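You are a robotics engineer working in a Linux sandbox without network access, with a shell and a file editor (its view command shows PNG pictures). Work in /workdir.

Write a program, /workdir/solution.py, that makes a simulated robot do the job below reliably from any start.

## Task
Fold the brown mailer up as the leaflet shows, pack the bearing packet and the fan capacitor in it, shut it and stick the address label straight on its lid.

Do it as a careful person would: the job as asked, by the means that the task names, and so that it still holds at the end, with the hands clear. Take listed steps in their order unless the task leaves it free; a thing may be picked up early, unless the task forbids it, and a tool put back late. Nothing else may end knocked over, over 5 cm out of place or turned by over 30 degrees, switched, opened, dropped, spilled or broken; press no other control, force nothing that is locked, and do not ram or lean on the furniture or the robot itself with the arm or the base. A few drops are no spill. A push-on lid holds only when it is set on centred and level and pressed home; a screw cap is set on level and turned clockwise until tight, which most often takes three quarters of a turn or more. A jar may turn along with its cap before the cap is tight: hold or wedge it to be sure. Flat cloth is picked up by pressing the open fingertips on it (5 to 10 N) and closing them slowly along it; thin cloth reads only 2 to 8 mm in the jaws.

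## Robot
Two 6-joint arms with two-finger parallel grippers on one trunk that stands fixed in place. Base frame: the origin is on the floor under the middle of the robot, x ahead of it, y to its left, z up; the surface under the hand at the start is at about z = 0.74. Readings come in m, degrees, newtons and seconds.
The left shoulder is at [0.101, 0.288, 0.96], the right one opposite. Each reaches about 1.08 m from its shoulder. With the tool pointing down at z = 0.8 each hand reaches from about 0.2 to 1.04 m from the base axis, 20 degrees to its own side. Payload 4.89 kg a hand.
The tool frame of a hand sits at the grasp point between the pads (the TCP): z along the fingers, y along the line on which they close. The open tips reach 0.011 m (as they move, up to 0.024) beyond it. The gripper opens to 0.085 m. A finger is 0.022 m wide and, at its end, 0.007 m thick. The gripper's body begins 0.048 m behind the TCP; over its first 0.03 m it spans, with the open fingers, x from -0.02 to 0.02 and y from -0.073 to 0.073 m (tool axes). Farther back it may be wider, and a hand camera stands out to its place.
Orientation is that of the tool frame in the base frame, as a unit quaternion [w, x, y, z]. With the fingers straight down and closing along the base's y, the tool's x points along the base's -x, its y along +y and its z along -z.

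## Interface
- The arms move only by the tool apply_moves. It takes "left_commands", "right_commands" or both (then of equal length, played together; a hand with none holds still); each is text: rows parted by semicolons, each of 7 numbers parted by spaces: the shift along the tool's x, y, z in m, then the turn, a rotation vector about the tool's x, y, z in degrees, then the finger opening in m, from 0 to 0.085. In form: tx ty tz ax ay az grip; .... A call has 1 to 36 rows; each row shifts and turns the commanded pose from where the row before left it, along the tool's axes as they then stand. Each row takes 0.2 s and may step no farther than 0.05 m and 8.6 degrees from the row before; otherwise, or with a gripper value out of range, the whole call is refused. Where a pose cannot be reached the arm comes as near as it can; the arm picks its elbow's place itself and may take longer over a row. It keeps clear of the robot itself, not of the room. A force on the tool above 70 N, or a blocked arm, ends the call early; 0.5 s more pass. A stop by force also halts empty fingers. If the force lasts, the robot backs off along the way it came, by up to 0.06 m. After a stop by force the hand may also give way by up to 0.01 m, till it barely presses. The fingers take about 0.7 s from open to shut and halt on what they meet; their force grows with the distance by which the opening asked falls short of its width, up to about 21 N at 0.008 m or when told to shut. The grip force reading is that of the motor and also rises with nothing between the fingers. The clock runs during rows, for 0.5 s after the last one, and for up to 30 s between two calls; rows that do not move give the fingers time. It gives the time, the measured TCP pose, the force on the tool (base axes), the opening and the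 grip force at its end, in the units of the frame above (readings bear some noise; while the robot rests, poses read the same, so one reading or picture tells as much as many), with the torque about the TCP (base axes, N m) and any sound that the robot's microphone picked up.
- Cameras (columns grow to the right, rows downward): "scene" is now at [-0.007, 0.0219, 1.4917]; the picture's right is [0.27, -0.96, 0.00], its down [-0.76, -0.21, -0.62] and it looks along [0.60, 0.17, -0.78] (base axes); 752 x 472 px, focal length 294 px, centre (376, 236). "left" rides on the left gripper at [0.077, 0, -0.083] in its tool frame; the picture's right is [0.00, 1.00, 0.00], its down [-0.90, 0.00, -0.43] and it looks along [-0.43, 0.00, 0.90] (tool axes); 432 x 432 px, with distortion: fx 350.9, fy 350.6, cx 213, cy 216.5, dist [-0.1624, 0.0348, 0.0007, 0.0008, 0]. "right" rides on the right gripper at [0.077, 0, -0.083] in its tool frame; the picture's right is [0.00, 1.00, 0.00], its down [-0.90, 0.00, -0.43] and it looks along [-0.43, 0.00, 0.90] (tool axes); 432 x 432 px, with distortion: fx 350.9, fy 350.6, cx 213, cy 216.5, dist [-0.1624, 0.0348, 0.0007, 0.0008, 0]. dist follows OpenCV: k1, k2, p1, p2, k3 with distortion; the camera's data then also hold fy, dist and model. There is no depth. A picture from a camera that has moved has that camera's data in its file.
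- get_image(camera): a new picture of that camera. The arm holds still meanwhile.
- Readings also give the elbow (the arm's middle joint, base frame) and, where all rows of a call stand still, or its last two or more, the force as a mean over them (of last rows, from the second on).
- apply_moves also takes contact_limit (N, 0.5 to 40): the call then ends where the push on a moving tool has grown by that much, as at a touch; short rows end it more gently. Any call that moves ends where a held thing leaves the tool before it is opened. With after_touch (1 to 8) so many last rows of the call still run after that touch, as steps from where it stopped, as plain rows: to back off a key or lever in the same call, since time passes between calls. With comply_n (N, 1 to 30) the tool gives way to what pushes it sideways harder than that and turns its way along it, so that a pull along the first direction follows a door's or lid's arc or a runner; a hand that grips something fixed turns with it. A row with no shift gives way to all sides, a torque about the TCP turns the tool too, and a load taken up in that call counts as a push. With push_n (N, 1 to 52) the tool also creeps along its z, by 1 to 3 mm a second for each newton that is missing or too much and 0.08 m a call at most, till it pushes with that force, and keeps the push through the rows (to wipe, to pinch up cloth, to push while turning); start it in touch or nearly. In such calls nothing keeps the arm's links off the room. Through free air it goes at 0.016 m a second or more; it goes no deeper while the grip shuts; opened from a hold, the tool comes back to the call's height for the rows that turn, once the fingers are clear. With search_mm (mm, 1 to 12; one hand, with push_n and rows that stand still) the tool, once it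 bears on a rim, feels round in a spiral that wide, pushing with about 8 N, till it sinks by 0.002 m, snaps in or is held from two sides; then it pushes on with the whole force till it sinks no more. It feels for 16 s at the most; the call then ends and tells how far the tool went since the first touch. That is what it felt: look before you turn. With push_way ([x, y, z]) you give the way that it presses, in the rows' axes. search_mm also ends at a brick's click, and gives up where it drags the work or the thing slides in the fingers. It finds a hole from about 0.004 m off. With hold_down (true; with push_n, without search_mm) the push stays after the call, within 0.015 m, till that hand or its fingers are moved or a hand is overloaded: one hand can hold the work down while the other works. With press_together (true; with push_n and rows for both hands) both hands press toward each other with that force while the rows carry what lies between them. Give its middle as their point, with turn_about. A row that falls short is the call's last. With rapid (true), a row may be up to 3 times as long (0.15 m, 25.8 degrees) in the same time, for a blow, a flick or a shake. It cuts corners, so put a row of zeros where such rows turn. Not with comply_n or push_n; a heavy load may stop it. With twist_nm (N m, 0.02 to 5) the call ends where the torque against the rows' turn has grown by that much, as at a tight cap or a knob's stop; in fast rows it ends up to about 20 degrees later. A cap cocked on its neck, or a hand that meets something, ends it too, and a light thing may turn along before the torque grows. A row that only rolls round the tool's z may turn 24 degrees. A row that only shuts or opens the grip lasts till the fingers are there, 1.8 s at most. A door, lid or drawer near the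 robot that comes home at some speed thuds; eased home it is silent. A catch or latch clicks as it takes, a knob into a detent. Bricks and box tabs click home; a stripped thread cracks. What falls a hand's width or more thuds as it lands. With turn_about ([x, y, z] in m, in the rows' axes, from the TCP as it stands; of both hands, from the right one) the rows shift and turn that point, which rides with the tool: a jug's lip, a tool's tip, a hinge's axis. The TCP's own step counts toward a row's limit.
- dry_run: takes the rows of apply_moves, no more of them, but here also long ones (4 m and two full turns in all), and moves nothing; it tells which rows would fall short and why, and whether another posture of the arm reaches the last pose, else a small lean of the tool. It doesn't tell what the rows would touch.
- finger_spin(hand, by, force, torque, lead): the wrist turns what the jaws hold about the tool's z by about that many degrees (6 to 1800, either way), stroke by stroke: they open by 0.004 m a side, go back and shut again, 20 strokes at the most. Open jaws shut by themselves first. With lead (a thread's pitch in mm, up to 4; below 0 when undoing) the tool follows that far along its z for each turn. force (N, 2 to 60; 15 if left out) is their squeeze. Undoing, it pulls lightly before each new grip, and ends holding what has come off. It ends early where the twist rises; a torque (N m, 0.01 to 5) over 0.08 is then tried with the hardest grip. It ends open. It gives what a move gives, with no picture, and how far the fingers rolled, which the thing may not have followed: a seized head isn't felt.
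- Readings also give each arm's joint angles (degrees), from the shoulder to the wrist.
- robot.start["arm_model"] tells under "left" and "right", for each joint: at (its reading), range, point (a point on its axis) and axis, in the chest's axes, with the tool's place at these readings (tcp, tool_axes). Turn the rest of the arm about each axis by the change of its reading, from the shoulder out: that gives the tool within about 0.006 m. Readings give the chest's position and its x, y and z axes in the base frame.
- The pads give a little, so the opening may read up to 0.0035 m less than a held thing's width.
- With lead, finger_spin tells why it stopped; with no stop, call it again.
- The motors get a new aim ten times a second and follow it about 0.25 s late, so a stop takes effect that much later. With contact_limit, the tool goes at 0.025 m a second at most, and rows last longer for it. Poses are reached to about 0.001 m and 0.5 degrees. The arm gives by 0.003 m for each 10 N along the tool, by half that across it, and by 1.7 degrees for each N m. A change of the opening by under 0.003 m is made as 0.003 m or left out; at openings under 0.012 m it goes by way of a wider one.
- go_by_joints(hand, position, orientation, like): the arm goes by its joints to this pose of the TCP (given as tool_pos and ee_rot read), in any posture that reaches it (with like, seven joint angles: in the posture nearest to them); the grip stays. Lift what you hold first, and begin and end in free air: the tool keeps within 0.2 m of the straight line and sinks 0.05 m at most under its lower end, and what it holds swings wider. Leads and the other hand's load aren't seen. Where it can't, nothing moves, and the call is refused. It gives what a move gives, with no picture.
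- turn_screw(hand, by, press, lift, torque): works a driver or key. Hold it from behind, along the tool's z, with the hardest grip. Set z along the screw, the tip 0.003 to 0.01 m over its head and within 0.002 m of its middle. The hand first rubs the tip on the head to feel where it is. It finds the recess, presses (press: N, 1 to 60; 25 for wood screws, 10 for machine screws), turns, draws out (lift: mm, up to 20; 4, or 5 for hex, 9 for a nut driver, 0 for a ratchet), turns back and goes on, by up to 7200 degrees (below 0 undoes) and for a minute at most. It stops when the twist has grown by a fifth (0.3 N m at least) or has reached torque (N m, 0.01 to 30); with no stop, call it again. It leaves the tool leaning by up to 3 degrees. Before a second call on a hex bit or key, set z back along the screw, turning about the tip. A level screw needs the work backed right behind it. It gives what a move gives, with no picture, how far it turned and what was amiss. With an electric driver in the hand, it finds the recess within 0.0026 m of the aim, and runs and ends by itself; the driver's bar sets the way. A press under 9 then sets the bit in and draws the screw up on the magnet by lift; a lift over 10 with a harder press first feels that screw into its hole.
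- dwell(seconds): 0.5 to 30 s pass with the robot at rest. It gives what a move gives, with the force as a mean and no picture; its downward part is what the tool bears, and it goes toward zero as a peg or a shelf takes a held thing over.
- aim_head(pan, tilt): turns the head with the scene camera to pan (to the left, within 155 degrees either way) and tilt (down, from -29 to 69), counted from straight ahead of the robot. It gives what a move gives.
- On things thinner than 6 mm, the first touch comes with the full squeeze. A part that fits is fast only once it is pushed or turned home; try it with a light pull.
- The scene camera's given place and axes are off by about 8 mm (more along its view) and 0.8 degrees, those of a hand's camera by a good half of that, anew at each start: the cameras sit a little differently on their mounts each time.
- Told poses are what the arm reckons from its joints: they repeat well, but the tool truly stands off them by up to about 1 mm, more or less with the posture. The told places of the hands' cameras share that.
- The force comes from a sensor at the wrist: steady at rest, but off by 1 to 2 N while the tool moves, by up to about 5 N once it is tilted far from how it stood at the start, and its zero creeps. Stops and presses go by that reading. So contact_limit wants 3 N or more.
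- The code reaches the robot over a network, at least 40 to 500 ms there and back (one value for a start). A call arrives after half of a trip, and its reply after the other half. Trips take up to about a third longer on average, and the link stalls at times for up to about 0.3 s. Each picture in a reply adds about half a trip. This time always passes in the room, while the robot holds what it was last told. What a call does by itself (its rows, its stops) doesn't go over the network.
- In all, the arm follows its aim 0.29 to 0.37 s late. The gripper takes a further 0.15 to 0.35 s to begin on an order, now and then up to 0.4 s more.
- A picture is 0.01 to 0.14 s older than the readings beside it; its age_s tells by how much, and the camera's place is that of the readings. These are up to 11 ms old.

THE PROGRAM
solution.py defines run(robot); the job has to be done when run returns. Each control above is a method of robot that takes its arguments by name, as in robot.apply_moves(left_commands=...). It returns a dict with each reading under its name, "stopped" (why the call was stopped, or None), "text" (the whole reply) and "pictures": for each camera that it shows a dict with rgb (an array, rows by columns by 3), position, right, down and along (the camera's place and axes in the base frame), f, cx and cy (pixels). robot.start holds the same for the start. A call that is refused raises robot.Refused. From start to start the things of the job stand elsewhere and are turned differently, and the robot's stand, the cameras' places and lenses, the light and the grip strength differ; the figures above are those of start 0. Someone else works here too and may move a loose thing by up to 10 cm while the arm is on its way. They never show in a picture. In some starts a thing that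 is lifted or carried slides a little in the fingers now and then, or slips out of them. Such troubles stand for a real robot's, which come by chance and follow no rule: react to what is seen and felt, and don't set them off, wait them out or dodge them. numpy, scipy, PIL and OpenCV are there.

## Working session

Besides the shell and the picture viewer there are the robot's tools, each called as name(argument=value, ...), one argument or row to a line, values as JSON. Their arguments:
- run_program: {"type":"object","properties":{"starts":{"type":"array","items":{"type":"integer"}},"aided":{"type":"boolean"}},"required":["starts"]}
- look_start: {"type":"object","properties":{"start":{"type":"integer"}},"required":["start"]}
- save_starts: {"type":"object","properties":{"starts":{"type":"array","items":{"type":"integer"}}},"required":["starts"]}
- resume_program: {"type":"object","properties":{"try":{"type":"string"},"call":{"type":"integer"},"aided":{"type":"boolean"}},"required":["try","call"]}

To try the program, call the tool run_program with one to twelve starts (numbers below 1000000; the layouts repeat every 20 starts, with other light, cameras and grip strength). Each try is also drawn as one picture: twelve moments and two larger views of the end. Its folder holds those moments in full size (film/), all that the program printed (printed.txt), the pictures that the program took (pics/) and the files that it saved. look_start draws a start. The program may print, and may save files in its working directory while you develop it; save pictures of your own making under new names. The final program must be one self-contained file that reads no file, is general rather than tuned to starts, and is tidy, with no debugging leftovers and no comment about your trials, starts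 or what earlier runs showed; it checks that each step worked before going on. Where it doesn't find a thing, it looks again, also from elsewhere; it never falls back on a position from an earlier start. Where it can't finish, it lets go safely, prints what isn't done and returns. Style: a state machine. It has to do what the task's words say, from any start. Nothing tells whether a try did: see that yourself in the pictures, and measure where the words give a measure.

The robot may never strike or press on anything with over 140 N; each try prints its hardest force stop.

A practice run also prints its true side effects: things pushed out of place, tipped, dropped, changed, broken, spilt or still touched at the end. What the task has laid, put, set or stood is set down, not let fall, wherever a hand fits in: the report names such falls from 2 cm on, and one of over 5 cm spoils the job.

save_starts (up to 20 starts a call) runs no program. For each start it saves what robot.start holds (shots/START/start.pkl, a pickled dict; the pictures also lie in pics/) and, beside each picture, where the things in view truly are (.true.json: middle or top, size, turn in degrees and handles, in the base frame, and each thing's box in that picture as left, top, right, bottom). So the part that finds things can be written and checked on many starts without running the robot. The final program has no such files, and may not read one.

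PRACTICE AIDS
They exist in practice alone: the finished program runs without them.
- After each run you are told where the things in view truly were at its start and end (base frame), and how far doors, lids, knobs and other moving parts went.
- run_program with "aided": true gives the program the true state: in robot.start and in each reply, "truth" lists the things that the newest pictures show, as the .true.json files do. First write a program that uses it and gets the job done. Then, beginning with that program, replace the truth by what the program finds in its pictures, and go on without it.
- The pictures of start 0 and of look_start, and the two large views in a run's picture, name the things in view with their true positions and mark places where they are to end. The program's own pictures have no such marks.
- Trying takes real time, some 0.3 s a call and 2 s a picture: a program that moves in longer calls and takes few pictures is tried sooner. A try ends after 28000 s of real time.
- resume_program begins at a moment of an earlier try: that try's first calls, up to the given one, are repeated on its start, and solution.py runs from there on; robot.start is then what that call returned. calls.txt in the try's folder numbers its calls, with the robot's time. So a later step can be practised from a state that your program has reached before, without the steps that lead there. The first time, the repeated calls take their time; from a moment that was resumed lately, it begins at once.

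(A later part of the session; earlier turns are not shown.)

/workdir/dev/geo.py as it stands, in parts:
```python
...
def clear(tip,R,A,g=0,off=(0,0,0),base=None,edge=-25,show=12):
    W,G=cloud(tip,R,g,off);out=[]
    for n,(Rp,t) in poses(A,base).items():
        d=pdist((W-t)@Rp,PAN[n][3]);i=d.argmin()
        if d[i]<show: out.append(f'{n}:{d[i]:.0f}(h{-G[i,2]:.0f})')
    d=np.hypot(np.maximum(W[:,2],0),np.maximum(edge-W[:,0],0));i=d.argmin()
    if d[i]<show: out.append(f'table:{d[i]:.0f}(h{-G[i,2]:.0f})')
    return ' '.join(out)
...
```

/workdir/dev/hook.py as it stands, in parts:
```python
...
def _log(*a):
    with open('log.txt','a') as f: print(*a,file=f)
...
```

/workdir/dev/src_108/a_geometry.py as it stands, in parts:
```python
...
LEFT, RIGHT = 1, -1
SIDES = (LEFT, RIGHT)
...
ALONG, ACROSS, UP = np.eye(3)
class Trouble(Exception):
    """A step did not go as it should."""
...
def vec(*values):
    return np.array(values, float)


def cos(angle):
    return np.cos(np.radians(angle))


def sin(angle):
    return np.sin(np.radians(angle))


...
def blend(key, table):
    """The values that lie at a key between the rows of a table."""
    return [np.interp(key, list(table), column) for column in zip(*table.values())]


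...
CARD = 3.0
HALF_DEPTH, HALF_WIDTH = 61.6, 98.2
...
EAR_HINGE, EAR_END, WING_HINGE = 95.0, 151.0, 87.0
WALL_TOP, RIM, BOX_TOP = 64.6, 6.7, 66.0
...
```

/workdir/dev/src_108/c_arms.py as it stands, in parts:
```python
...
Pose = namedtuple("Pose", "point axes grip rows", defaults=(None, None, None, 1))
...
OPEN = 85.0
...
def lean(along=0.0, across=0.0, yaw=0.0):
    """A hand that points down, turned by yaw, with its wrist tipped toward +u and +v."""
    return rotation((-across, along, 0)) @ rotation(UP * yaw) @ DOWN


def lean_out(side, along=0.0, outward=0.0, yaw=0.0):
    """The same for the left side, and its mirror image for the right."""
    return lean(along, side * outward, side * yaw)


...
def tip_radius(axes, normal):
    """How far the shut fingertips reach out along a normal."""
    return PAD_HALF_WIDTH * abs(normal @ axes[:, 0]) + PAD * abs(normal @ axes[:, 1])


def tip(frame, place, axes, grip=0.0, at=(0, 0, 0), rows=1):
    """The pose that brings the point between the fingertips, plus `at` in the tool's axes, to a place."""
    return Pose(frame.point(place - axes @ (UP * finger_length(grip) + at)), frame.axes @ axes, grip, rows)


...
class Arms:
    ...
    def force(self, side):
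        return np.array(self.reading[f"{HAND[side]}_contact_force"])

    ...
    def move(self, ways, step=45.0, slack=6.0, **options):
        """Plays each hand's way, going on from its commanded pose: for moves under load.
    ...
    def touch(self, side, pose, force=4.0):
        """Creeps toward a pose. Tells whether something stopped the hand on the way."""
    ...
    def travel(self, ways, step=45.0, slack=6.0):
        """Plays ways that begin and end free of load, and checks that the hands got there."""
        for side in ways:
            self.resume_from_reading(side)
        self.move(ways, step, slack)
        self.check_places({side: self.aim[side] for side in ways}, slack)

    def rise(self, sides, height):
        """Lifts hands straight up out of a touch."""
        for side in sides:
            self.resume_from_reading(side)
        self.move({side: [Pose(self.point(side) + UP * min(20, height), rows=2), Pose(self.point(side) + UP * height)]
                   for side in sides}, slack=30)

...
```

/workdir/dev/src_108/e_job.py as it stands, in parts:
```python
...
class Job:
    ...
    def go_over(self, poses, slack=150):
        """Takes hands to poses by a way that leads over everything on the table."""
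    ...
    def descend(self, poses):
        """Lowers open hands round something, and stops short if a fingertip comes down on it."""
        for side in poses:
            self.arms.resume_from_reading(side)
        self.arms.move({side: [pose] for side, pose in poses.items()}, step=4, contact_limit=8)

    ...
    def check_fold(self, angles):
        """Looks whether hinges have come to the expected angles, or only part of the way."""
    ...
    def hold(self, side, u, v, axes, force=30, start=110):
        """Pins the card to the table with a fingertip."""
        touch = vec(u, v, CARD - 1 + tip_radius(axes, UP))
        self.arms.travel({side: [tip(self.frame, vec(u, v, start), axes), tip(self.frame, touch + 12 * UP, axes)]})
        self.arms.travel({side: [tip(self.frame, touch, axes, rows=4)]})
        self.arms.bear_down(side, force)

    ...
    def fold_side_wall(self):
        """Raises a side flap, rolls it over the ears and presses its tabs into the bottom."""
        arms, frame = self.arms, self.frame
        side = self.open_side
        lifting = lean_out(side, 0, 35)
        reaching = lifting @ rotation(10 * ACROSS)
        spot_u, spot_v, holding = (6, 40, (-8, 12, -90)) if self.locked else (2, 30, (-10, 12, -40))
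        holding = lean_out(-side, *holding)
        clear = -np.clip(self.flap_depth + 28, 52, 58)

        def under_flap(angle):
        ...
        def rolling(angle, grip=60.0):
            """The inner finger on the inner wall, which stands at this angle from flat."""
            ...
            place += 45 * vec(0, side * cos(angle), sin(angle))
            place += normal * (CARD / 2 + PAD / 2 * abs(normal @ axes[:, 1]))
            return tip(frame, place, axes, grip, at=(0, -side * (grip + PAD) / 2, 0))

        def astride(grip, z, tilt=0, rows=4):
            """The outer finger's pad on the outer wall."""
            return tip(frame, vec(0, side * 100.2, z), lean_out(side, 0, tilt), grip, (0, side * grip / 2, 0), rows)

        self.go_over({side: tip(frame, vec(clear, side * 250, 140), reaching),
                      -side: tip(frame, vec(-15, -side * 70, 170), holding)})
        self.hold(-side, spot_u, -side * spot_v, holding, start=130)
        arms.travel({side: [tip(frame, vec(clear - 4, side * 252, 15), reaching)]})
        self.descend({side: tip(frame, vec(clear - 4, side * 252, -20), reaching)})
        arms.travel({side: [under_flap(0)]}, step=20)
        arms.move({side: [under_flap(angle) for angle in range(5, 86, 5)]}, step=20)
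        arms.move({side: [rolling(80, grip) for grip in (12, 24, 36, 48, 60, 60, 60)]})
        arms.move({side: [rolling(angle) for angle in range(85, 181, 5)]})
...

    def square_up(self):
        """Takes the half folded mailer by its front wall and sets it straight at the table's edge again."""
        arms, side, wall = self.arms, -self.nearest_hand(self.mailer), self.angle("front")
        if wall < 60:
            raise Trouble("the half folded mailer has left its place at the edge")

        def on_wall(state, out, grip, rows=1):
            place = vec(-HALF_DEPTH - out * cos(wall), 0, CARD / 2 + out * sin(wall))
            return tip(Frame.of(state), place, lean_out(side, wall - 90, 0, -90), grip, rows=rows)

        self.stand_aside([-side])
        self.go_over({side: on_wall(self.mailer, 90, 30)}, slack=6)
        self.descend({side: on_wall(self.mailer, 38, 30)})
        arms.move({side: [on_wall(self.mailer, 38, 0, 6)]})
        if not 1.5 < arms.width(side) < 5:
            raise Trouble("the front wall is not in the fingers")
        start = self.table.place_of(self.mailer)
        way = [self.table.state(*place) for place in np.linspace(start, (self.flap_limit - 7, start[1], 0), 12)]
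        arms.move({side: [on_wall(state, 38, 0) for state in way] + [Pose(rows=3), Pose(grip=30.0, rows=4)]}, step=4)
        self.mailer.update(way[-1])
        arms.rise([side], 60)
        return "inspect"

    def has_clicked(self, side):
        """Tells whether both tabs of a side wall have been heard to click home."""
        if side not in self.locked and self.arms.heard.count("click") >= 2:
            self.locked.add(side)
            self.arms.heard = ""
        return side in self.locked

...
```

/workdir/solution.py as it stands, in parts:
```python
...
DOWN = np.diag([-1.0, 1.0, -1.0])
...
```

```bash
cd /workdir; cat dev/geo.py | head -70; sed -n 100,175p dev/src/a_geometry.py
```

```text
"""offline geometry: blank model, gripper point cloud, clearance, arm IK"""
from lib2 import *
import pickle
def mirror(P): return [(u,-v) for u,v in P]
def sym(P): return list(P)+mirror(P)[::-1]
def panels():
    D={'base':(None,None,None,sym([(-61.6,98.2),(61.6,98.2)]))}
    D['F']=('base',(-61.6,0),(0,1),sym([(-122,96),(-61.6,96)]))
    D['B']=('base',(61.6,0),(0,-1),sym([(61.6,96),(124.6,96)]))
    D['lid']=('B',(124.6,0),(0,-1),sym([(124.6,87),(244.3,87)]))
    D['tuck']=('lid',(244.3,0),(0,-1),sym([(244.3,81),(282,81),(295,76),(300,63)]))
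    for s,n in((1,'L'),(-1,'R')):
        m=lambda P:[(u,s*v) for u,v in P]
        D['e'+n+'F']=('F',(0,s*95),(s,0),m([(-63,95),(-63,151),(-105,151),(-118,127),(-120,95)]))
        D['e'+n+'B']=('B',(0,s*95),(s,0),m([(63,95),(63,151),(105,151),(118,127),(120,95)]))
        D['w'+n]=('lid',(0,s*87),(s,0),m([(128,87),(131,97),(140,110),(179,138),(219,138),(237,100),(237,87)]))
        D[n+'o']=('base',(0,s*98.2),(s,0),m([(-61.6,98.2),(-61.6,161.3),(61.6,161.3),(61.6,98.2)]))
        D[n+'t']=(n+'o',(0,s*161.3),(s,0),m([(-58,161.3),(-58,168),(58,168),(58,161.3)]))
        D[n+'i']=(n+'t',(0,s*168),(s,0),m([(-57.5,168),(-54,227.5),(54,227.5),(57.5,168)]))
    return D
PAN=panels()
def poses(A,base=None):
    T={'base':base if base is not None else (np.eye(3),np.array([0,0,1.5]))}
    for n,(p,pt,ax,_) in PAN.items():
        if p is None: continue
        R,t=T[p]; r=rot([*ax,0],A.get(n,0)); o=np.array([*pt,0.])
        T[n]=(R@r,t+R@(o-r@o))
    return T
def gripper(g=0):
    """points in tool axes (mm, from the TCP)"""
    P=[];tip=reach(g);w=g*500
    def box(x,y0,y1,h0,h1,st=3.):
        X,Y,H=np.meshgrid(np.linspace(-x,x,int(2*x/st)+2),np.linspace(y0,y1,int(abs(y1-y0)/st)+2),np.linspace(h0,h1,int(abs(h1-h0)/st)+2))
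        P.append(np.stack([X.ravel(),Y.ravel(),-H.ravel()],1))
    for s in(1,-1):
        box(11,s*w,s*(w+6.5),-tip,-tip+37)
        box(11,s*(w+6.5),s*(w+13),-tip+7,-tip+40)
        f=g/0.085
        a=np.array([30+44*f,20+15*f]);b=np.array([62+12*f,64+20*f]);c=np.array([w+13,-tip+37])
        for p,q,x in((c,a,11),(a,b,14),(b,np.array([40,100]),19)):
            for t in np.linspace(0,1,14):
                y,h=p+(q-p)*t; P.append(np.array([[xx,s*y,-h] for xx in(-x,0,x)]))
    box(19,-20,20,48,100,6)
    for h in np.arange(100,245,8):
        a=np.linspace(0,2*np.pi,24,endpoint=False);r=37.5 if h<150 else 45
        P.append(np.stack([r*np.cos(a),r*np.sin(a),-h+0*a],1))
    X,Y,H=np.meshgrid(np.linspace(38,97,10),np.linspace(-21,21,6),np.linspace(81,115,6));P.append(np.stack([X.ravel(),Y.ravel(),-H.ravel()],1))
    X,Y,H=np.meshgrid(np.linspace(-54,-30,5),np.linspace(-12,12,4),np.linspace(82,122,6));P.append(np.stack([X.ravel(),Y.ravel(),-H.ravel()],1))
    return np.vstack(P)
_G={}
def pdist(Q,poly):
    poly=np.array(poly,float);a=poly;b=np.roll(poly,-1,0);d=b-a
    r=Q[:,None,:2]-a;t=np.clip((r*d).sum(-1)/(d*d).sum(-1),0,1)
    e=np.linalg.norm(r-t[...,None]*d,axis=-1).min(1)
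    cr=((a[:,1]>Q[:,None,1])!=(b[:,1]>Q[:,None,1]))&(Q[:,None,0]<a[:,0]+(Q[:,None,1]-a[:,1])*d[:,0]/np.where(d[:,1]==0,1e-9,d[:,1]))
    e=np.where(cr.sum(1)%2==1,0,e)
    return np.hypot(e,Q[:,2])-1.5
def cloud(tip,R,g=0,off=(0,0,0)):
    if g not in _G:_G[g]=gripper(g)
    p=np.array(tip,float)-R@(np.array([0,0,reach(g)])+off)
    return _G[g]@R.T+p,_G[g]
def clear(tip,R,A,g=0,off=(0,0,0),base=None,edge=-25,show=12):
    W,G=cloud(tip,R,g,off);out=[]
    for n,(Rp,t) in poses(A,base).items():
        d=pdist((W-t)@Rp,PAN[n][3]);i=d.argmin()
        if d[i]<show: out.append(f'{n}:{d[i]:.0f}(h{-G[i,2]:.0f})')
    d=np.hypot(np.maximum(W[:,2],0),np.maximum(edge-W[:,0],0));i=d.argmin()
    if d[i]<show: out.append(f'table:{d[i]:.0f}(h{-G[i,2]:.0f})')
    return ' '.join(out)
class Arm:


CARD = 3.0
HALF_DEPTH, HALF_WIDTH = 61.6, 98.2
WALL, LID, TUCK = 63.0, 119.7, 55.7
EAR_HINGE, EAR_END, WING_HINGE = 95.0, 151.0, 87.0
WALL_TOP, RIM, BOX_TOP = 64.6, 6.7, 66.0
LID_HINGE = vec(63.0, 0, WALL_TOP)
LABEL_FREE, LABEL_DROOP = 71.0, 37.0


def mailer_panels():
    """The blank's panels as they lie flat; those that come in pairs are named with their side."""
    panels = {
        "bottom": Panel(rectangle(2 * HALF_DEPTH, 2 * HALF_WIDTH)),
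        "front": Panel(symmetric([(-122, 96), (-HALF_DEPTH, 96)]), "bottom", -HALF_DEPTH * ALONG, ACROSS),
        "back": Panel(symmetric([(HALF_DEPTH, 96), (124.6, 96)]), "bottom", HALF_DEPTH * ALONG, -ACROSS),
        "lid": Panel(symmetric([(124.6, WING_HINGE), (244.3, WING_HINGE)]), "back", 124.6 * ALONG, -ACROSS),
        "tuck": Panel(symmetric([(244.3, 81), (282, 81), (295, 76), (300, 63)]), "lid", 244.3 * ALONG, -ACROSS),
    }
    ear = [(63, EAR_HINGE), (63, EAR_END), (105, EAR_END), (118, 127), (120.3, EAR_HINGE)]
    wing = [(128, WING_HINGE), (130.5, 97), (139, 111), (157, 126.5), (179, 139.5), (218, 139.5), (237, WING_HINGE)]
    for side in SIDES:
        for name, parent, outline in (
            ("front ear", "front", [(-u, v) for u, v in ear]),
            ("back ear", "back", ear[:2] + [(u + 1.5, v) for u, v in ear[2:]]),
            ("wing", "lid", wing),
            ("outer", "bottom", [(-HALF_DEPTH, HALF_WIDTH), (-HALF_DEPTH, 161.3),
                                 (HALF_DEPTH, 161.3), (HALF_DEPTH, HALF_WIDTH)]),
            ("top", ("outer", side), [(-58, 161.3), (-58, 168), (58, 168), (58, 161.3)]),
            ("inner", ("top", side), [(-57.5, 168), (-54.4, 227.5), (54.4, 227.5), (57.5, 168)]),
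        ):
            panels[name, side] = Panel([(u, side * v) for u, v in outline], parent,
                                       side * outline[0][1] * ACROSS, side * ALONG)
    return panels


class Shape:
    """Convex panels of one colour and thickness, joined by hinges.

    A state of it is a dict of x, y, yaw and, where they are not zero, its height z, its
    pitch and the angles of its hinges. Of each panel, the first `sides` edges are looked for.
    """

    def __init__(self, colour, thickness, spacing, panels, sides=None):
        self.colour, self.thickness, self.panels = colour, thickness, panels
        self.corners = [np.array([(u, v, z * thickness / 2) for u, v in panel.outline for z in (-1, 1)])
                        for panel in panels.values()]
        owners, points, headings = [], [], []
        for index, panel in enumerate(panels.values()):
            corners = np.array([(u, v, 0.0) for u, v in panel.outline])
            for start, end in zip(corners[:sides], np.roll(corners, -1, axis=0)):
                length = np.linalg.norm(end - start)
                count = max(1, round(length / spacing))
                for share in (np.arange(count) + 0.5) / count:
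                    owners.append(index)
                    points.append(start + share * (end - start))
                    headings.append((end - start) / length)
        self.owners, self.points, self.headings = np.array(owners), np.array(points), np.array(headings)

    def places(self, state):
        """The rotations and shifts of all panels."""
        places = {}
        for name, panel in self.panels.items():
            if panel.parent is None:
                axes = rotation(UP * state["yaw"]) @ rotation(ACROSS * state.get("pitch", 0))
                places[name] = axes, vec(state["x"], state["y"], TABLE + state.get("z", 0) + self.thickness / 2)
            else:
                axes, shift = places[panel.parent]
                fold = rotation(panel.axis * state.get(name, 0))
                places[name] = axes @ fold, shift + axes @ (panel.hinge - fold @ panel.hinge)
        return tuple(np.array(part) for part in zip(*places.values()))

    def place(self, state, owners, points):
        axes, shifts = self.places(state)
        return np.einsum("nij,nj->ni", axes[owners], points) + shifts[owners]
```

```bash
cd /workdir/dev; sed -n 70,100p geo.py; cat > earclear.py <<'E'
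import geo,numpy as np
exec(''.join(open(f'/workdir/dev/src/{f}.py').read() for f in('a_geometry','b_vision','c_arms')))
def test(B,rad=lambda a:40,wall=88):
    side=1;end=1
    upward, inward, outward = vec(end * cos(wall), 0, sin(wall)), vec(-end * sin(wall), 0, cos(wall)), side * ACROSS
    hand=lambda a: lean_out(side,*blend(a,B))
    out=[]
    for angle in (-22,-10,0,10,20,30,40,50,60,70,80,90,110,130,145):
        height=np.interp(angle, (0, 90, 145), (22, 28, 13))
        normal = outward * sin(angle) - inward * cos(angle)
        place = vec(end * HALF_DEPTH, side * EAR_HINGE, CARD / 2) + height * upward
        place += rad(angle) * (outward * cos(angle) + inward * sin(angle))
        p=place + normal * (CARD / 2 + tip_radius(hand(angle), normal))
        c=geo.clear(p,hand(angle),{'B':wall,'F':86,'wL':9,'eLF':83,'eLB':angle},show=22)
        out.append(f'{angle}[{" ".join(x for x in c.split() if not x.startswith(("eLB","base")) and not "h-2" in x and not "h-1" in x)}]')
    print(B,' '.join(out))
test({0: (10, 45, 30), 90: (-4, 48, 0), 145: (-6, 50, 0)})
test({0: (10, 52, 30), 90: (-4, 52, 0), 145: (-6, 50, 0)})
test({0: (6, 52, 30), 70: (-6, 52, 10), 145: (-6, 50, 0)})
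E
python3 earclear.py
```

```text
class Arm:
    def __init__(s,start,h):
        m=start['arm_model'][h];s.m=m;s.k=[0,1,3,4,5,6]
        s.at=np.array(m['at'])[s.k];s.pt=np.array(m['point'])[s.k];s.ax=np.array(m['axis'])[s.k];s.rg=np.array(m['range'])[s.k]
        s.Rc=np.array(start['chest axes']).T;s.pc=np.array(start['chest position'])
    def fk(s,q):
        R=np.eye(3);t=np.zeros(3);pts=[];axs=[]
        for i in range(6):
            pts.append(R@s.pt[i]+t);axs.append(R@s.ax[i])
            r=rot(s.ax[i],q[i]-s.at[i]);t=t+R@(s.pt[i]-r@s.pt[i]);R=R@r
        p=R@np.array(s.m['tcp'])+t
        return s.Rc@p+s.pc,s.Rc@R@np.array(s.m['tool_axes']).T,np.array(pts)@s.Rc.T+s.pc,np.array(axs)@s.Rc.T
    def ik(s,p,R,q=None):
        q=s.at.copy() if q is None else np.array(q,float)
        for _ in range(200):
            p0,R0,pts,axs=s.fk(q)
            e=np.r_[p-p0,0.3*Rot.from_matrix(R@R0.T).as_rotvec()]
            if np.linalg.norm(e)<1e-4: break
            J=np.vstack([np.cross(axs,p0-pts).T,0.3*axs.T])
            d=np.degrees(np.linalg.solve(J.T@J+1e-4*np.eye(6),J.T@e));q=q+d*min(1,10/np.abs(d).max())
        return q,np.linalg.norm(e),min((q-s.rg[:,0]).min(),(s.rg[:,1]-q).min())
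def margin(tip,R,A,g=0,off=(0,0,0),skip=(),hmin=-5,edge=-25,cap=40):
    W,G=cloud(tip,R,g,off);m=-G[:,2]>hmin;W=W[m];G=G[m];best=(cap,'')
    for n,(Rp,t) in poses(A).items():
        if n in skip: continue
        Q=(W-t)@Rp;k=np.abs(Q[:,2])<best[0]+2
        if not k.any(): continue
        d=pdist(Q[k],PAN[n][3]);i=d.argmin()
        if d[i]<best[0]: best=(d[i],f'{n}(h{-G[k][i,2]:.0f})')
    d=np.hypot(np.maximum(W[:,2],0),np.maximum(edge-W[:,0],0));i=d.argmin()
    if d[i]<best[0]: best=(d[i],f'table(h{-G[i,2]:.0f})')
{0: (10, 45, 30), 90: (-4, 48, 0), 145: (-6, 50, 0)} -22[] -10[] 0[] 10[] 20[] 30[wL:15(h50)] 40[wL:12(h50)] 50[wL:11(h50)] 60[wL:8(h54)] 70[wL:6(h64)] 80[wL:14(h67)] 90[] 110[eLF:16(h2)] 130[eLF:18(h16) wL:21(h82)] 145[eLF:22(h16) wL:17(h100) Lo:14(h-9) Lt:19(h50) Li:20(h57)]
{0: (10, 52, 30), 90: (-4, 52, 0), 145: (-6, 50, 0)} -22[] -10[] 0[] 10[] 20[] 30[] 40[wL:21(h50)] 50[wL:19(h50)] 60[wL:15(h50)] 70[wL:13(h50)] 80[wL:15(h64)] 90[] 110[eLF:16(h2)] 130[eLF:18(h16)] 145[eLF:22(h16) wL:17(h100) Lo:14(h-9) Lt:19(h50) Li:20(h57)]
{0: (6, 52, 30), 70: (-6, 52, 10), 145: (-6, 50, 0)} -22[] -10[] 0[] 10[] 20[] 30[] 40[] 50[wL:21(h50)] 60[wL:18(h50)] 70[wL:18(h50)] 80[wL:16(h64)] 90[wL:18(h64)] 110[] 130[] 145[eLF:22(h16) wL:17(h100) Lo:14(h-9) Lt:19(h50) Li:20(h57)]
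```

```bash
cd /workdir; python3 - <<'E'
p='dev/src/e_job.py';s=open(p).read()
s=s.replace("{0: (10, 45, 30), 90: (-4, 48, 0), 145: (-6, 50, 0)}","{0: (6, 52, 30), 70: (-6, 52, 10), 145: (-6, 50, 0)}")
old=s[s.index("        self.go_over({side: tip(frame, vec(clear, side * 250, 140), reaching),"):s.index("    def square_up(self):")]
new='''        def beside(angle, gap=0.0):
            """The outer finger's pad on the outer wall, which leans out at this angle from flat."""
            place = vec(0, side * HALF_WIDTH, CARD / 2) + 42 * vec(0, side * cos(angle), sin(angle))
            place += (2 + gap) * vec(0, side * sin(angle), -cos(angle))
            axes = lean_out(side, 0, np.interp(angle, (45, 90), (45, 20)))
            return tip(frame, place, axes, OPEN, at=(0, side * OPEN / 2, 0))

        self.go_over({side: tip(frame, vec(clear, side * 250, 140), reaching),
                      -side: tip(frame, vec(-15, -side * 70, 170), holding)})
        self.hold(-side, spot_u, -side * spot_v, holding, start=130)
        if self.angle(("inner", side)) < 30:
            arms.travel({side: [tip(frame, vec(clear - 4, side * 252, 15), reaching)]})
            self.descend({side: tip(frame, vec(clear - 4, side * 252, -20), reaching)})
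            arms.travel({side: [under_flap(0)]}, step=20)
            arms.move({side: [under_flap(angle) for angle in range(5, 86, 5)]}, step=20)
            arms.move({side: [rolling(80, grip) for grip in (12, 24, 36, 48, 60, 60, 60)]})
            arms.move({side: [rolling(angle) for angle in range(85, 181, 5)]})
        else:
            around = beside(45, 14)
            arms.travel({side: [around._replace(point=around.point - 70 * around.axes[:, 2], rows=5), around]}, step=20)
            arms.move({side: [beside(angle) for angle in range(45, 91, 5)]})
        self.lock_side_wall(side)
        arms.rise(SIDES, 130)
        return self.check_fold({("outer", side): 90, ("top", side): 83, ("inner", side): 97})

    def lock_side_wall(self, side):
        """Pinches the inner wall to the outer one and strokes it down, so that its tabs enter their slots."""
        arms, frame = self.arms, self.frame

        def astride(grip, z, tilt=0, rows=4):
            """The outer finger's pad on the outer wall."""
            return tip(frame, vec(0, side * 100.2, z), lean_out(side, 0, tilt), grip, (0, side * grip / 2, 0), rows)

        arms.move({side: [astride(60, 50, 14, 2), astride(55, 48, 12)]})
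        free = arms.force(side)[2]
        for way in (((50, 43, 8), (44, 38, 4)), ((36, 33), (28, 30)), ((24, 29), (24, 22), (27, 16))):
            arms.move({side: [astride(*pose) for pose in way]})
            if abs(arms.force(side)[2] - free) > 30:
                self.mailer.update({("outer", side): 52, ("top", side): 50, ("inner", side): 60})
                raise Trouble("the side wall jams")
        for squeeze in (7, 4, 0):
            if not self.has_clicked(side):
                arms.move({side: [astride(*pose) for pose in ((20, 16), (14, 17), (10, 18), (squeeze, 19, 0, 6))]})
                arms.move({side: [astride(squeeze, 8, rows=8), astride(12, 10), astride(22, 12)]})
        arms.move({side: [Pose(grip=30.0, rows=4)]})
        arms.rise([side], 80)
        if not self.has_clicked(side):
            arms.travel({side: [tip(frame, vec(0, side * 92, BOX_TOP + 12), lean(), rows=6)]})
            arms.touch(side, tip(frame, vec(0, side * 92, BOX_TOP - 10), lean()), 14)
            self.has_clicked(side)

'''
s=s.replace(old,new)
s=s.replace('''        def astride(grip, z, tilt=0, rows=4):
            """The outer finger's pad on the outer wall."""
            return tip(frame, vec(0, side * 100.2, z), lean_out(side, 0, tilt), grip, (0, side * grip / 2, 0), rows)

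        def beside''','''        def beside''')
s=s.replace('"""Raises a side flap, rolls it over the ears and presses its tabs into the bottom."""','"""Raises a side flap and rolls it over the ears; one that has sprung back is stood up by its outer wall."""')
open(p,'w').write(s)
E
cat > dev/x151.py <<'E'
CALL=175
def experiment(j):
    j.mailer.update(x=471.5,y=-47.7,yaw=-0.4);side=LEFT
    for k in range(2):
        n=j.check_fold({("outer", side): 90, ("top", side): 83, ("inner", side): 97}) if k==0 else n
        _log(n,j.mailer)
        n=getattr(j,n)()
    _log(n,j.locked)
E
dev/mk runs/110_start151/state_0151_fold_side_wall.pk dev/x151.py; awk 'length>120' dev/src/*.py
```

```text
(no output)
```

resume_program(
  try="109_start151",
  call=175,
  aided=true,
)

```text
start 151: the program ran to its end; ended at 526 s after 51 calls; force stops 0; side effects: none; picture: runs/115_start151/film.png
truly, at the start (base frame, m): brown mailer middle [0.603, 0.013, 0.741], turned -73.0 degrees; bearing packet middle [0.604, 0.372, 0.749], turned -109.0 degrees; brown mailer inside top [0.606, 0.014, 0.743], turned -73.0 degrees; fan capacitor middle [0.642, 0.256, 0.749], turned -84.0 degrees; address label middle [0.807, -0.191, 0.81], turned -68.0 degrees; brown mailer right front ear middle [0.55, -0.13, 0.741], turned to -0.0 degrees (shut 90.0, open 0.0); brown mailer right outer wall middle [0.64, -0.112, 0.741], turned to 0.0 degrees (shut 90.0, open 0.0); brown mailer front wall middle [0.514, -0.013, 0.741], turned to 0.0 degrees (shut 90.0, open 0.0); brown mailer right wall top middle [0.65, -0.145, 0.741], turned to 0.0 degrees (shut 90.0, open 0.0); brown mailer right inner wall middle [0.659, -0.178, 0.741], turned to 0.0 degrees (shut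 90.0, open 0.0); brown mailer right back ear middle [0.725, -0.078, 0.741], turned to 0.0 degrees (shut 90.0, open 0.0); brown mailer back wall middle [0.692, 0.04, 0.741], turned to -0.0 degrees (shut 90.0, open 0.0); brown mailer left inner wall middle [0.546, 0.204, 0.741], turned to 0.0 degrees (shut 90.0, open 0.0); brown mailer left front ear middle [0.48, 0.104, 0.741], turned to -0.0 degrees (shut 90.0, open 0.0); brown mailer left back ear middle [0.656, 0.156, 0.741], turned to 0.0 degrees (shut 90.0, open 0.0); brown mailer left wall top middle [0.556, 0.171, 0.741], turned to 0.0 degrees (shut 90.0, open 0.0)
truly, at the end (base frame, m): brown mailer middle [0.476, -0.047, 0.741], turned -91.0 degrees; bearing packet middle [0.604, 0.372, 0.749], turned -109.0 degrees; brown mailer inside top [0.48, -0.048, 0.743], turned -91.0 degrees; fan capacitor middle [0.642, 0.256, 0.749], turned -84.0 degrees; address label middle [0.807, -0.191, 0.81], turned -68.0 degrees; brown mailer tuck flap middle [0.542, -0.048, 0.952], turned to -0.0 degrees (shut 90.0, open 0.0); brown mailer left lid wing middle [0.537, 0.062, 0.865], turned to 10.8 degrees (shut 90.0, open 0.0); brown mailer right lid wing middle [0.538, -0.159, 0.865], turned to 0.0 degrees (shut 90.0, open 0.0); brown mailer lid middle [0.54, -0.048, 0.864], turned to -0.3 degrees (shut 90.0, open 0.0); brown mailer left wall top middle [0.477, 0.048, 0.805], turned to 80.9 degrees (shut 90.0, open 0.0); brown mailer right wall top middle [0.475, -0.143, 0.805], turned to 81.5 degrees (shut 90.0, open 0.0); brown mailer left outer wall middle [0.477, 0.051, 0.773], turned to 89.6 degrees (shut 90.0, open 0.0); brown mailer left inner wall middle [0.477, 0.044, 0.775], turned to 98.4 degrees (shut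 90.0, open 0.0); brown mailer right outer wall middle [0.475, -0.146, 0.773], turned to 89.6 degrees (shut 90.0, open 0.0); brown mailer left back ear middle [0.512, 0.047, 0.772], turned to 89.5 degrees (shut 90.0, open 0.0); brown mailer right inner wall middle [0.475, -0.139, 0.774], turned to 97.8 degrees (shut 90.0, open 0.0)
truly, parts that move: brown mailer right front ear turns from 90 (shut) to 0 (open) degrees: -0 at the start, -0 to 89.9 on the way, 89.5 at the end; brown mailer right outer wall turns from 90 (shut) to 0 (open) degrees: 0 at the start, 0 to 90.3 on the way, 89.6 at the end; brown mailer front wall turns from 90 (shut) to 0 (open) degrees: 0 at the start, 0 to 89.2 on the way, 89.2 at the end; brown mailer right wall top turns from 90 (shut) to 0 (open) degrees: 0 at the start, 0 to 98.8 on the way, 81.5 at the end; brown mailer right inner wall turns from 90 (shut) to 0 (open) degrees: 0 at the start, 0 to 109.2 on the way, 97.8 at the end; brown mailer right back ear turns from 90 (shut) to 0 (open) degrees: 0 at the start, 0 to 89.9 on the way, 89.5 at the end; brown mailer back wall turns from 90 (shut) to 0 (open) degrees: -0 at the start, -0 to 89.1 on the way, 89.1 at the end; brown mailer left inner wall turns from 90 (shut) to 0 (open) degrees: 0 at the start, 0 to 109.4 on the way, 98.4 at the end
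```

```bash
cd /workdir; cut -c1-260 runs/115_start151/log.txt | grep -v pic | sed 's/np.float64//g; s/STOP stopped in row//; s/the held thing left.*|/left|/'
```

```text
#176 [405] view_mailer:957 l:14.5,169.1,313.9 F=-0,-1,-1 w=85.0 r:15.7,-169.2,314.1 F=-1,0,0 w=85.0 | eRF=83 F=85 eRB=82 B=85 Li=65 eLF=84 eLB=83 Lt=52 Lo=52 wL=8 mailer@474,-47,1,-91,0 packet@604,372,9,-109,0 capacitor@642,256,9,-84,0 feeder@858,-170,52,-68,0
   SEEN agree=0.75 depth=20.9 y=-48 yaw=-1.2 err -0.5,-1.1,-0.2 Lt=69/52 Li=96/65
fold_side_wall {'x': (473.4653652136165), 'y': (-48.06337299354349), 'yaw': (-1.159408761575994), 'back': (86.98820332819375), ('wing', 1): (10.503969189916155), ('back ear', 1): (83.4411194457829), (
STATE fold_side_wall call 179
#180 [411] fold_side_wall:1361 l:-52.3,250.2,139.7 F=-2,-2,-4 r:-14.4,-70.8,169.5 F=-1,0,1 | wL=11
#181 [413] hold:1207 l:-52.7,250.5,139.6 F=-2,-3,-4 r:2.2,-30.1,17.5 F=-1,0,0
#182 [415] hold:1208 l:-52.5,250.5,139.5 F=-2,-3,-4 r:2.4,-30.5,5.9 F=-1,0,3
#183 [417] hold:1209 l:-52.7,250.1,139.7 F=-2,-2,-4 r:2.6,-30.4,5.3 F=-5,-2,29
#184 [420] fold_side_wall:1373 l:-0.7,108.9,50.5 F=-2,-2,-6 w=84.8 r:2.6,-30.3,5.3 F=-6,-2,29
#185 [422] fold_side_wall:1374 l:-0.1,60.6,58.6 F=-0,0,-3 w=85.0 r:2.7,-30.3,5.3 F=-5,-2,28 | Li=63 eLF=89 eLB=89 Lo=89
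#186 [424] lock_side_wall:1387 l:-0.7,73.3,54.3 F=1,0,-1 w=55.3 r:2.8,-30.3,5.3 F=-5,-2,29
#187 [428] lock_side_wall:1390 l:-0.7,78.9,39.5 F=0,4,4 w=42.8 r:2.8,-30.3,5.3 F=-5,-2,28 | Li=69 Lt=59
#188 [430] lock_side_wall:1390 l:-1.0,83.1,35.6 F=-1,1,0 w=37.6 r:2.9,-30.3,5.3 F=-4,-2,28  4 (left hand): left| Li=74 Lt=64
#189 [432] lock_side_wall:1390 l:0.9,86.6,31.2 F=1,3,4 w=27.2 r:2.9,-30.3,5.3 F=-5,-2,28 | B=84 Li=83 Lt=69
#190 [435] lock_side_wall:1390 l:0.3,86.5,16.7 F=0,3,3 w=28.1 r:3.0,-30.3,5.3 F=-5,-2,28 | Li=85 Lt=74
#191 [442] lock_side_wall:1396 l:0.1,96.0,16.1 F=3,-1,-4 w=9.2 r:3.1,-30.4,5.3 F=-4,-2,28 | Li=109 Lt=71
#192 [446] lock_side_wall:1397 l:0.5,89.5,11.1 F=1,0,1 w=22.3 r:3.2,-30.3,5.3 F=-4,-2,30 | Li=101 Lt=79
#193 [451] lock_side_wall:1396 l:0.6,96.1,16.4 F=3,-6,0 w=9.2 r:3.2,-30.3,5.3 F=-4,-2,30
#194 [455] lock_side_wall:1397 l:0.4,89.7,9.8 F=-0,1,0 w=22.0 r:3.1,-30.3,5.2 F=-4,-2,30 HEARD click, click | F=88 B=88 Li=98 Lt=81
#195 [457] lock_side_wall:1398 l:0.1,89.8,10.6 F=0,0,1 w=30.1 r:3.1,-30.3,5.2 F=-4,-2,30
#196 [459] lock_side_wall:1399 l:0.0,89.4,90.3 F=1,-1,1 w=30.1 r:3.1,-30.3,5.2 F=-4,-2,30
#197 [461] fold_side_wall:1376 l:0.4,89.2,220.6 F=1,-0,1 w=30.1 r:2.6,-29.5,123.9 F=-1,-0,-0
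#198 [465] view_mailer:957 l:11.7,168.9,313.7 F=0,-1,-1 w=84.8 r:17.9,-168.0,313.9 F=-1,0,-0 w=84.8
   SEEN agree=0.77 depth=21.9 y=-49 yaw=-1.3 err 0.5,-1.9,-0.3 Lt=76/81 eLF=85/90 eLB=84/90
fold_side_wall {'x': (474.4592411952616), 'y': (-48.92263732116013), 'yaw': (-1.250627157997599), 'back': (88.9168050844106), ('wing', 1): (10.382649811680299), ('back ear', 1): (84.40073912051349), (
STATE fold_side_wall call 201
#202 [471] fold_side_wall:1361 l:-15.3,69.9,169.7 F=1,0,-1 r:-52.4,-249.9,140.0 F=-1,-1,-0
#203 [473] hold:1207 l:5.4,40.0,16.8 F=1,-0,-0
#204 [474] hold:1208 l:6.2,39.9,5.6 F=1,0,-0
#205 [476] hold:1209 l:6.4,39.9,4.4 F=-6,3,30
#206 [478] fold_side_wall:1365 l:6.4,39.9,4.4 F=-6,3,31 r:-56.0,-251.3,15.2 F=-1,-0,0
#207 [480] fold_side_wall:1366 l:6.5,39.8,4.4 F=-5,3,30 r:-55.9,-252.7,-20.0 F=-1,-0,-0
#208 [482] fold_side_wall:1367 l:6.6,39.8,4.4 F=-4,2,29 r:-56.0,-226.2,-28.8 F=-1,-0,-0
#209 [486] fold_side_wall:1368 l:7.1,39.9,4.5 F=-3,1,29 r:0.2,-117.5,110.7 F=-2,-1,-0 | Ro=78 Rt=5 Ri=5
#210 [488] fold_side_wall:1369 l:7.2,39.9,4.5 F=-2,1,29 r:0.1,-138.2,96.6 F=-2,-0,1 w=59.9 | Ro=81 mailer@476,-47,1,-91,0
#211 [493] fold_side_wall:1370 l:7.3,39.9,4.5 F=-2,1,30 r:0.3,-80.8,64.2 F=-1,-0,2 w=60.5 | eRF=90 Ro=90 Rt=71 Ri=12 eRB=90
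#212 [495] lock_side_wall:1387 l:7.4,40.0,4.5 F=-2,1,29 r:0.4,-74.1,54.6 F=-0,0,1 w=55.3 | Ro=87 Rt=90 Ri=10
#213 [497] lock_side_wall:1390 l:7.4,39.9,4.4 F=-1,1,29 r:0.2,-78.7,41.0 F=-0,1,3 w=43.2  8 (right hand): left| Rt=99 Ri=25
#214 [498] lock_side_wall:1390 l:7.4,39.9,4.4 F=-2,1,29 r:-0.2,-78.3,40.7 F=0,0,3 w=43.2
#215 [500] lock_side_wall:1390 l:7.5,39.9,4.4 F=-2,1,29 r:-0.2,-83.7,32.8 F=1,-5,1 w=30.1  5 (right hand): left| Ro=89 Ri=48
#216 [502] lock_side_wall:1390 l:7.5,40.0,4.4 F=-2,1,29 r:0.3,-84.3,30.9 F=-2,1,3 w=28.1 | Ri=51
#217 [506] lock_side_wall:1390 l:7.5,40.0,4.4 F=-1,1,29 r:0.0,-84.7,15.5 F=-1,0,1 w=27.5 | Ri=61
#218 [511] lock_side_wall:1396 l:7.6,39.8,4.4 F=-1,0,29 r:0.1,-93.4,17.2 F=2,4,-4 w=9.5 | Rt=71 Ri=109
#219 [516] lock_side_wall:1397 l:7.6,39.8,4.3 F=-1,0,29 r:0.4,-87.6,11.2 F=-0,-1,0 w=22.3 HEARD click, click | Rt=82 Ri=98
#220 [517] lock_side_wall:1398 l:7.6,39.8,4.3 F=-1,0,29 r:0.0,-87.7,11.9 F=-0,-1,0 w=30.4
#221 [519] lock_side_wall:1399 l:7.6,39.8,4.3 F=-1,1,29 r:-0.2,-87.7,92.5 F=-1,-1,-0 w=30.4
#222 [521] fold_side_wall:1376 l:7.2,40.4,121.7 F=1,-0,-1 r:-0.1,-87.0,221.5 F=0,-0,0 w=30.4
#223 [525] view_mailer:957 l:10.9,169.7,313.3 F=-0,-2,-1 w=84.8 r:18.1,-168.8,314.8 F=-1,0,-0 w=84.8
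   SEEN agree=0.81 depth=23.5 y=-48 yaw=-0.9 err 0.0,-0.9,0.1 Lt=76/81 eLF=86/90 eLB=86/90 eRF=82/90 eRB=81/90
move_box {1, -1}
```

```bash
cd /workdir
dev/mk clean; awk 'length>120' solution.py; cp solution.py dev/clean_116.py; cp -r dev/src dev/src_116
```

```text
(no output)
```

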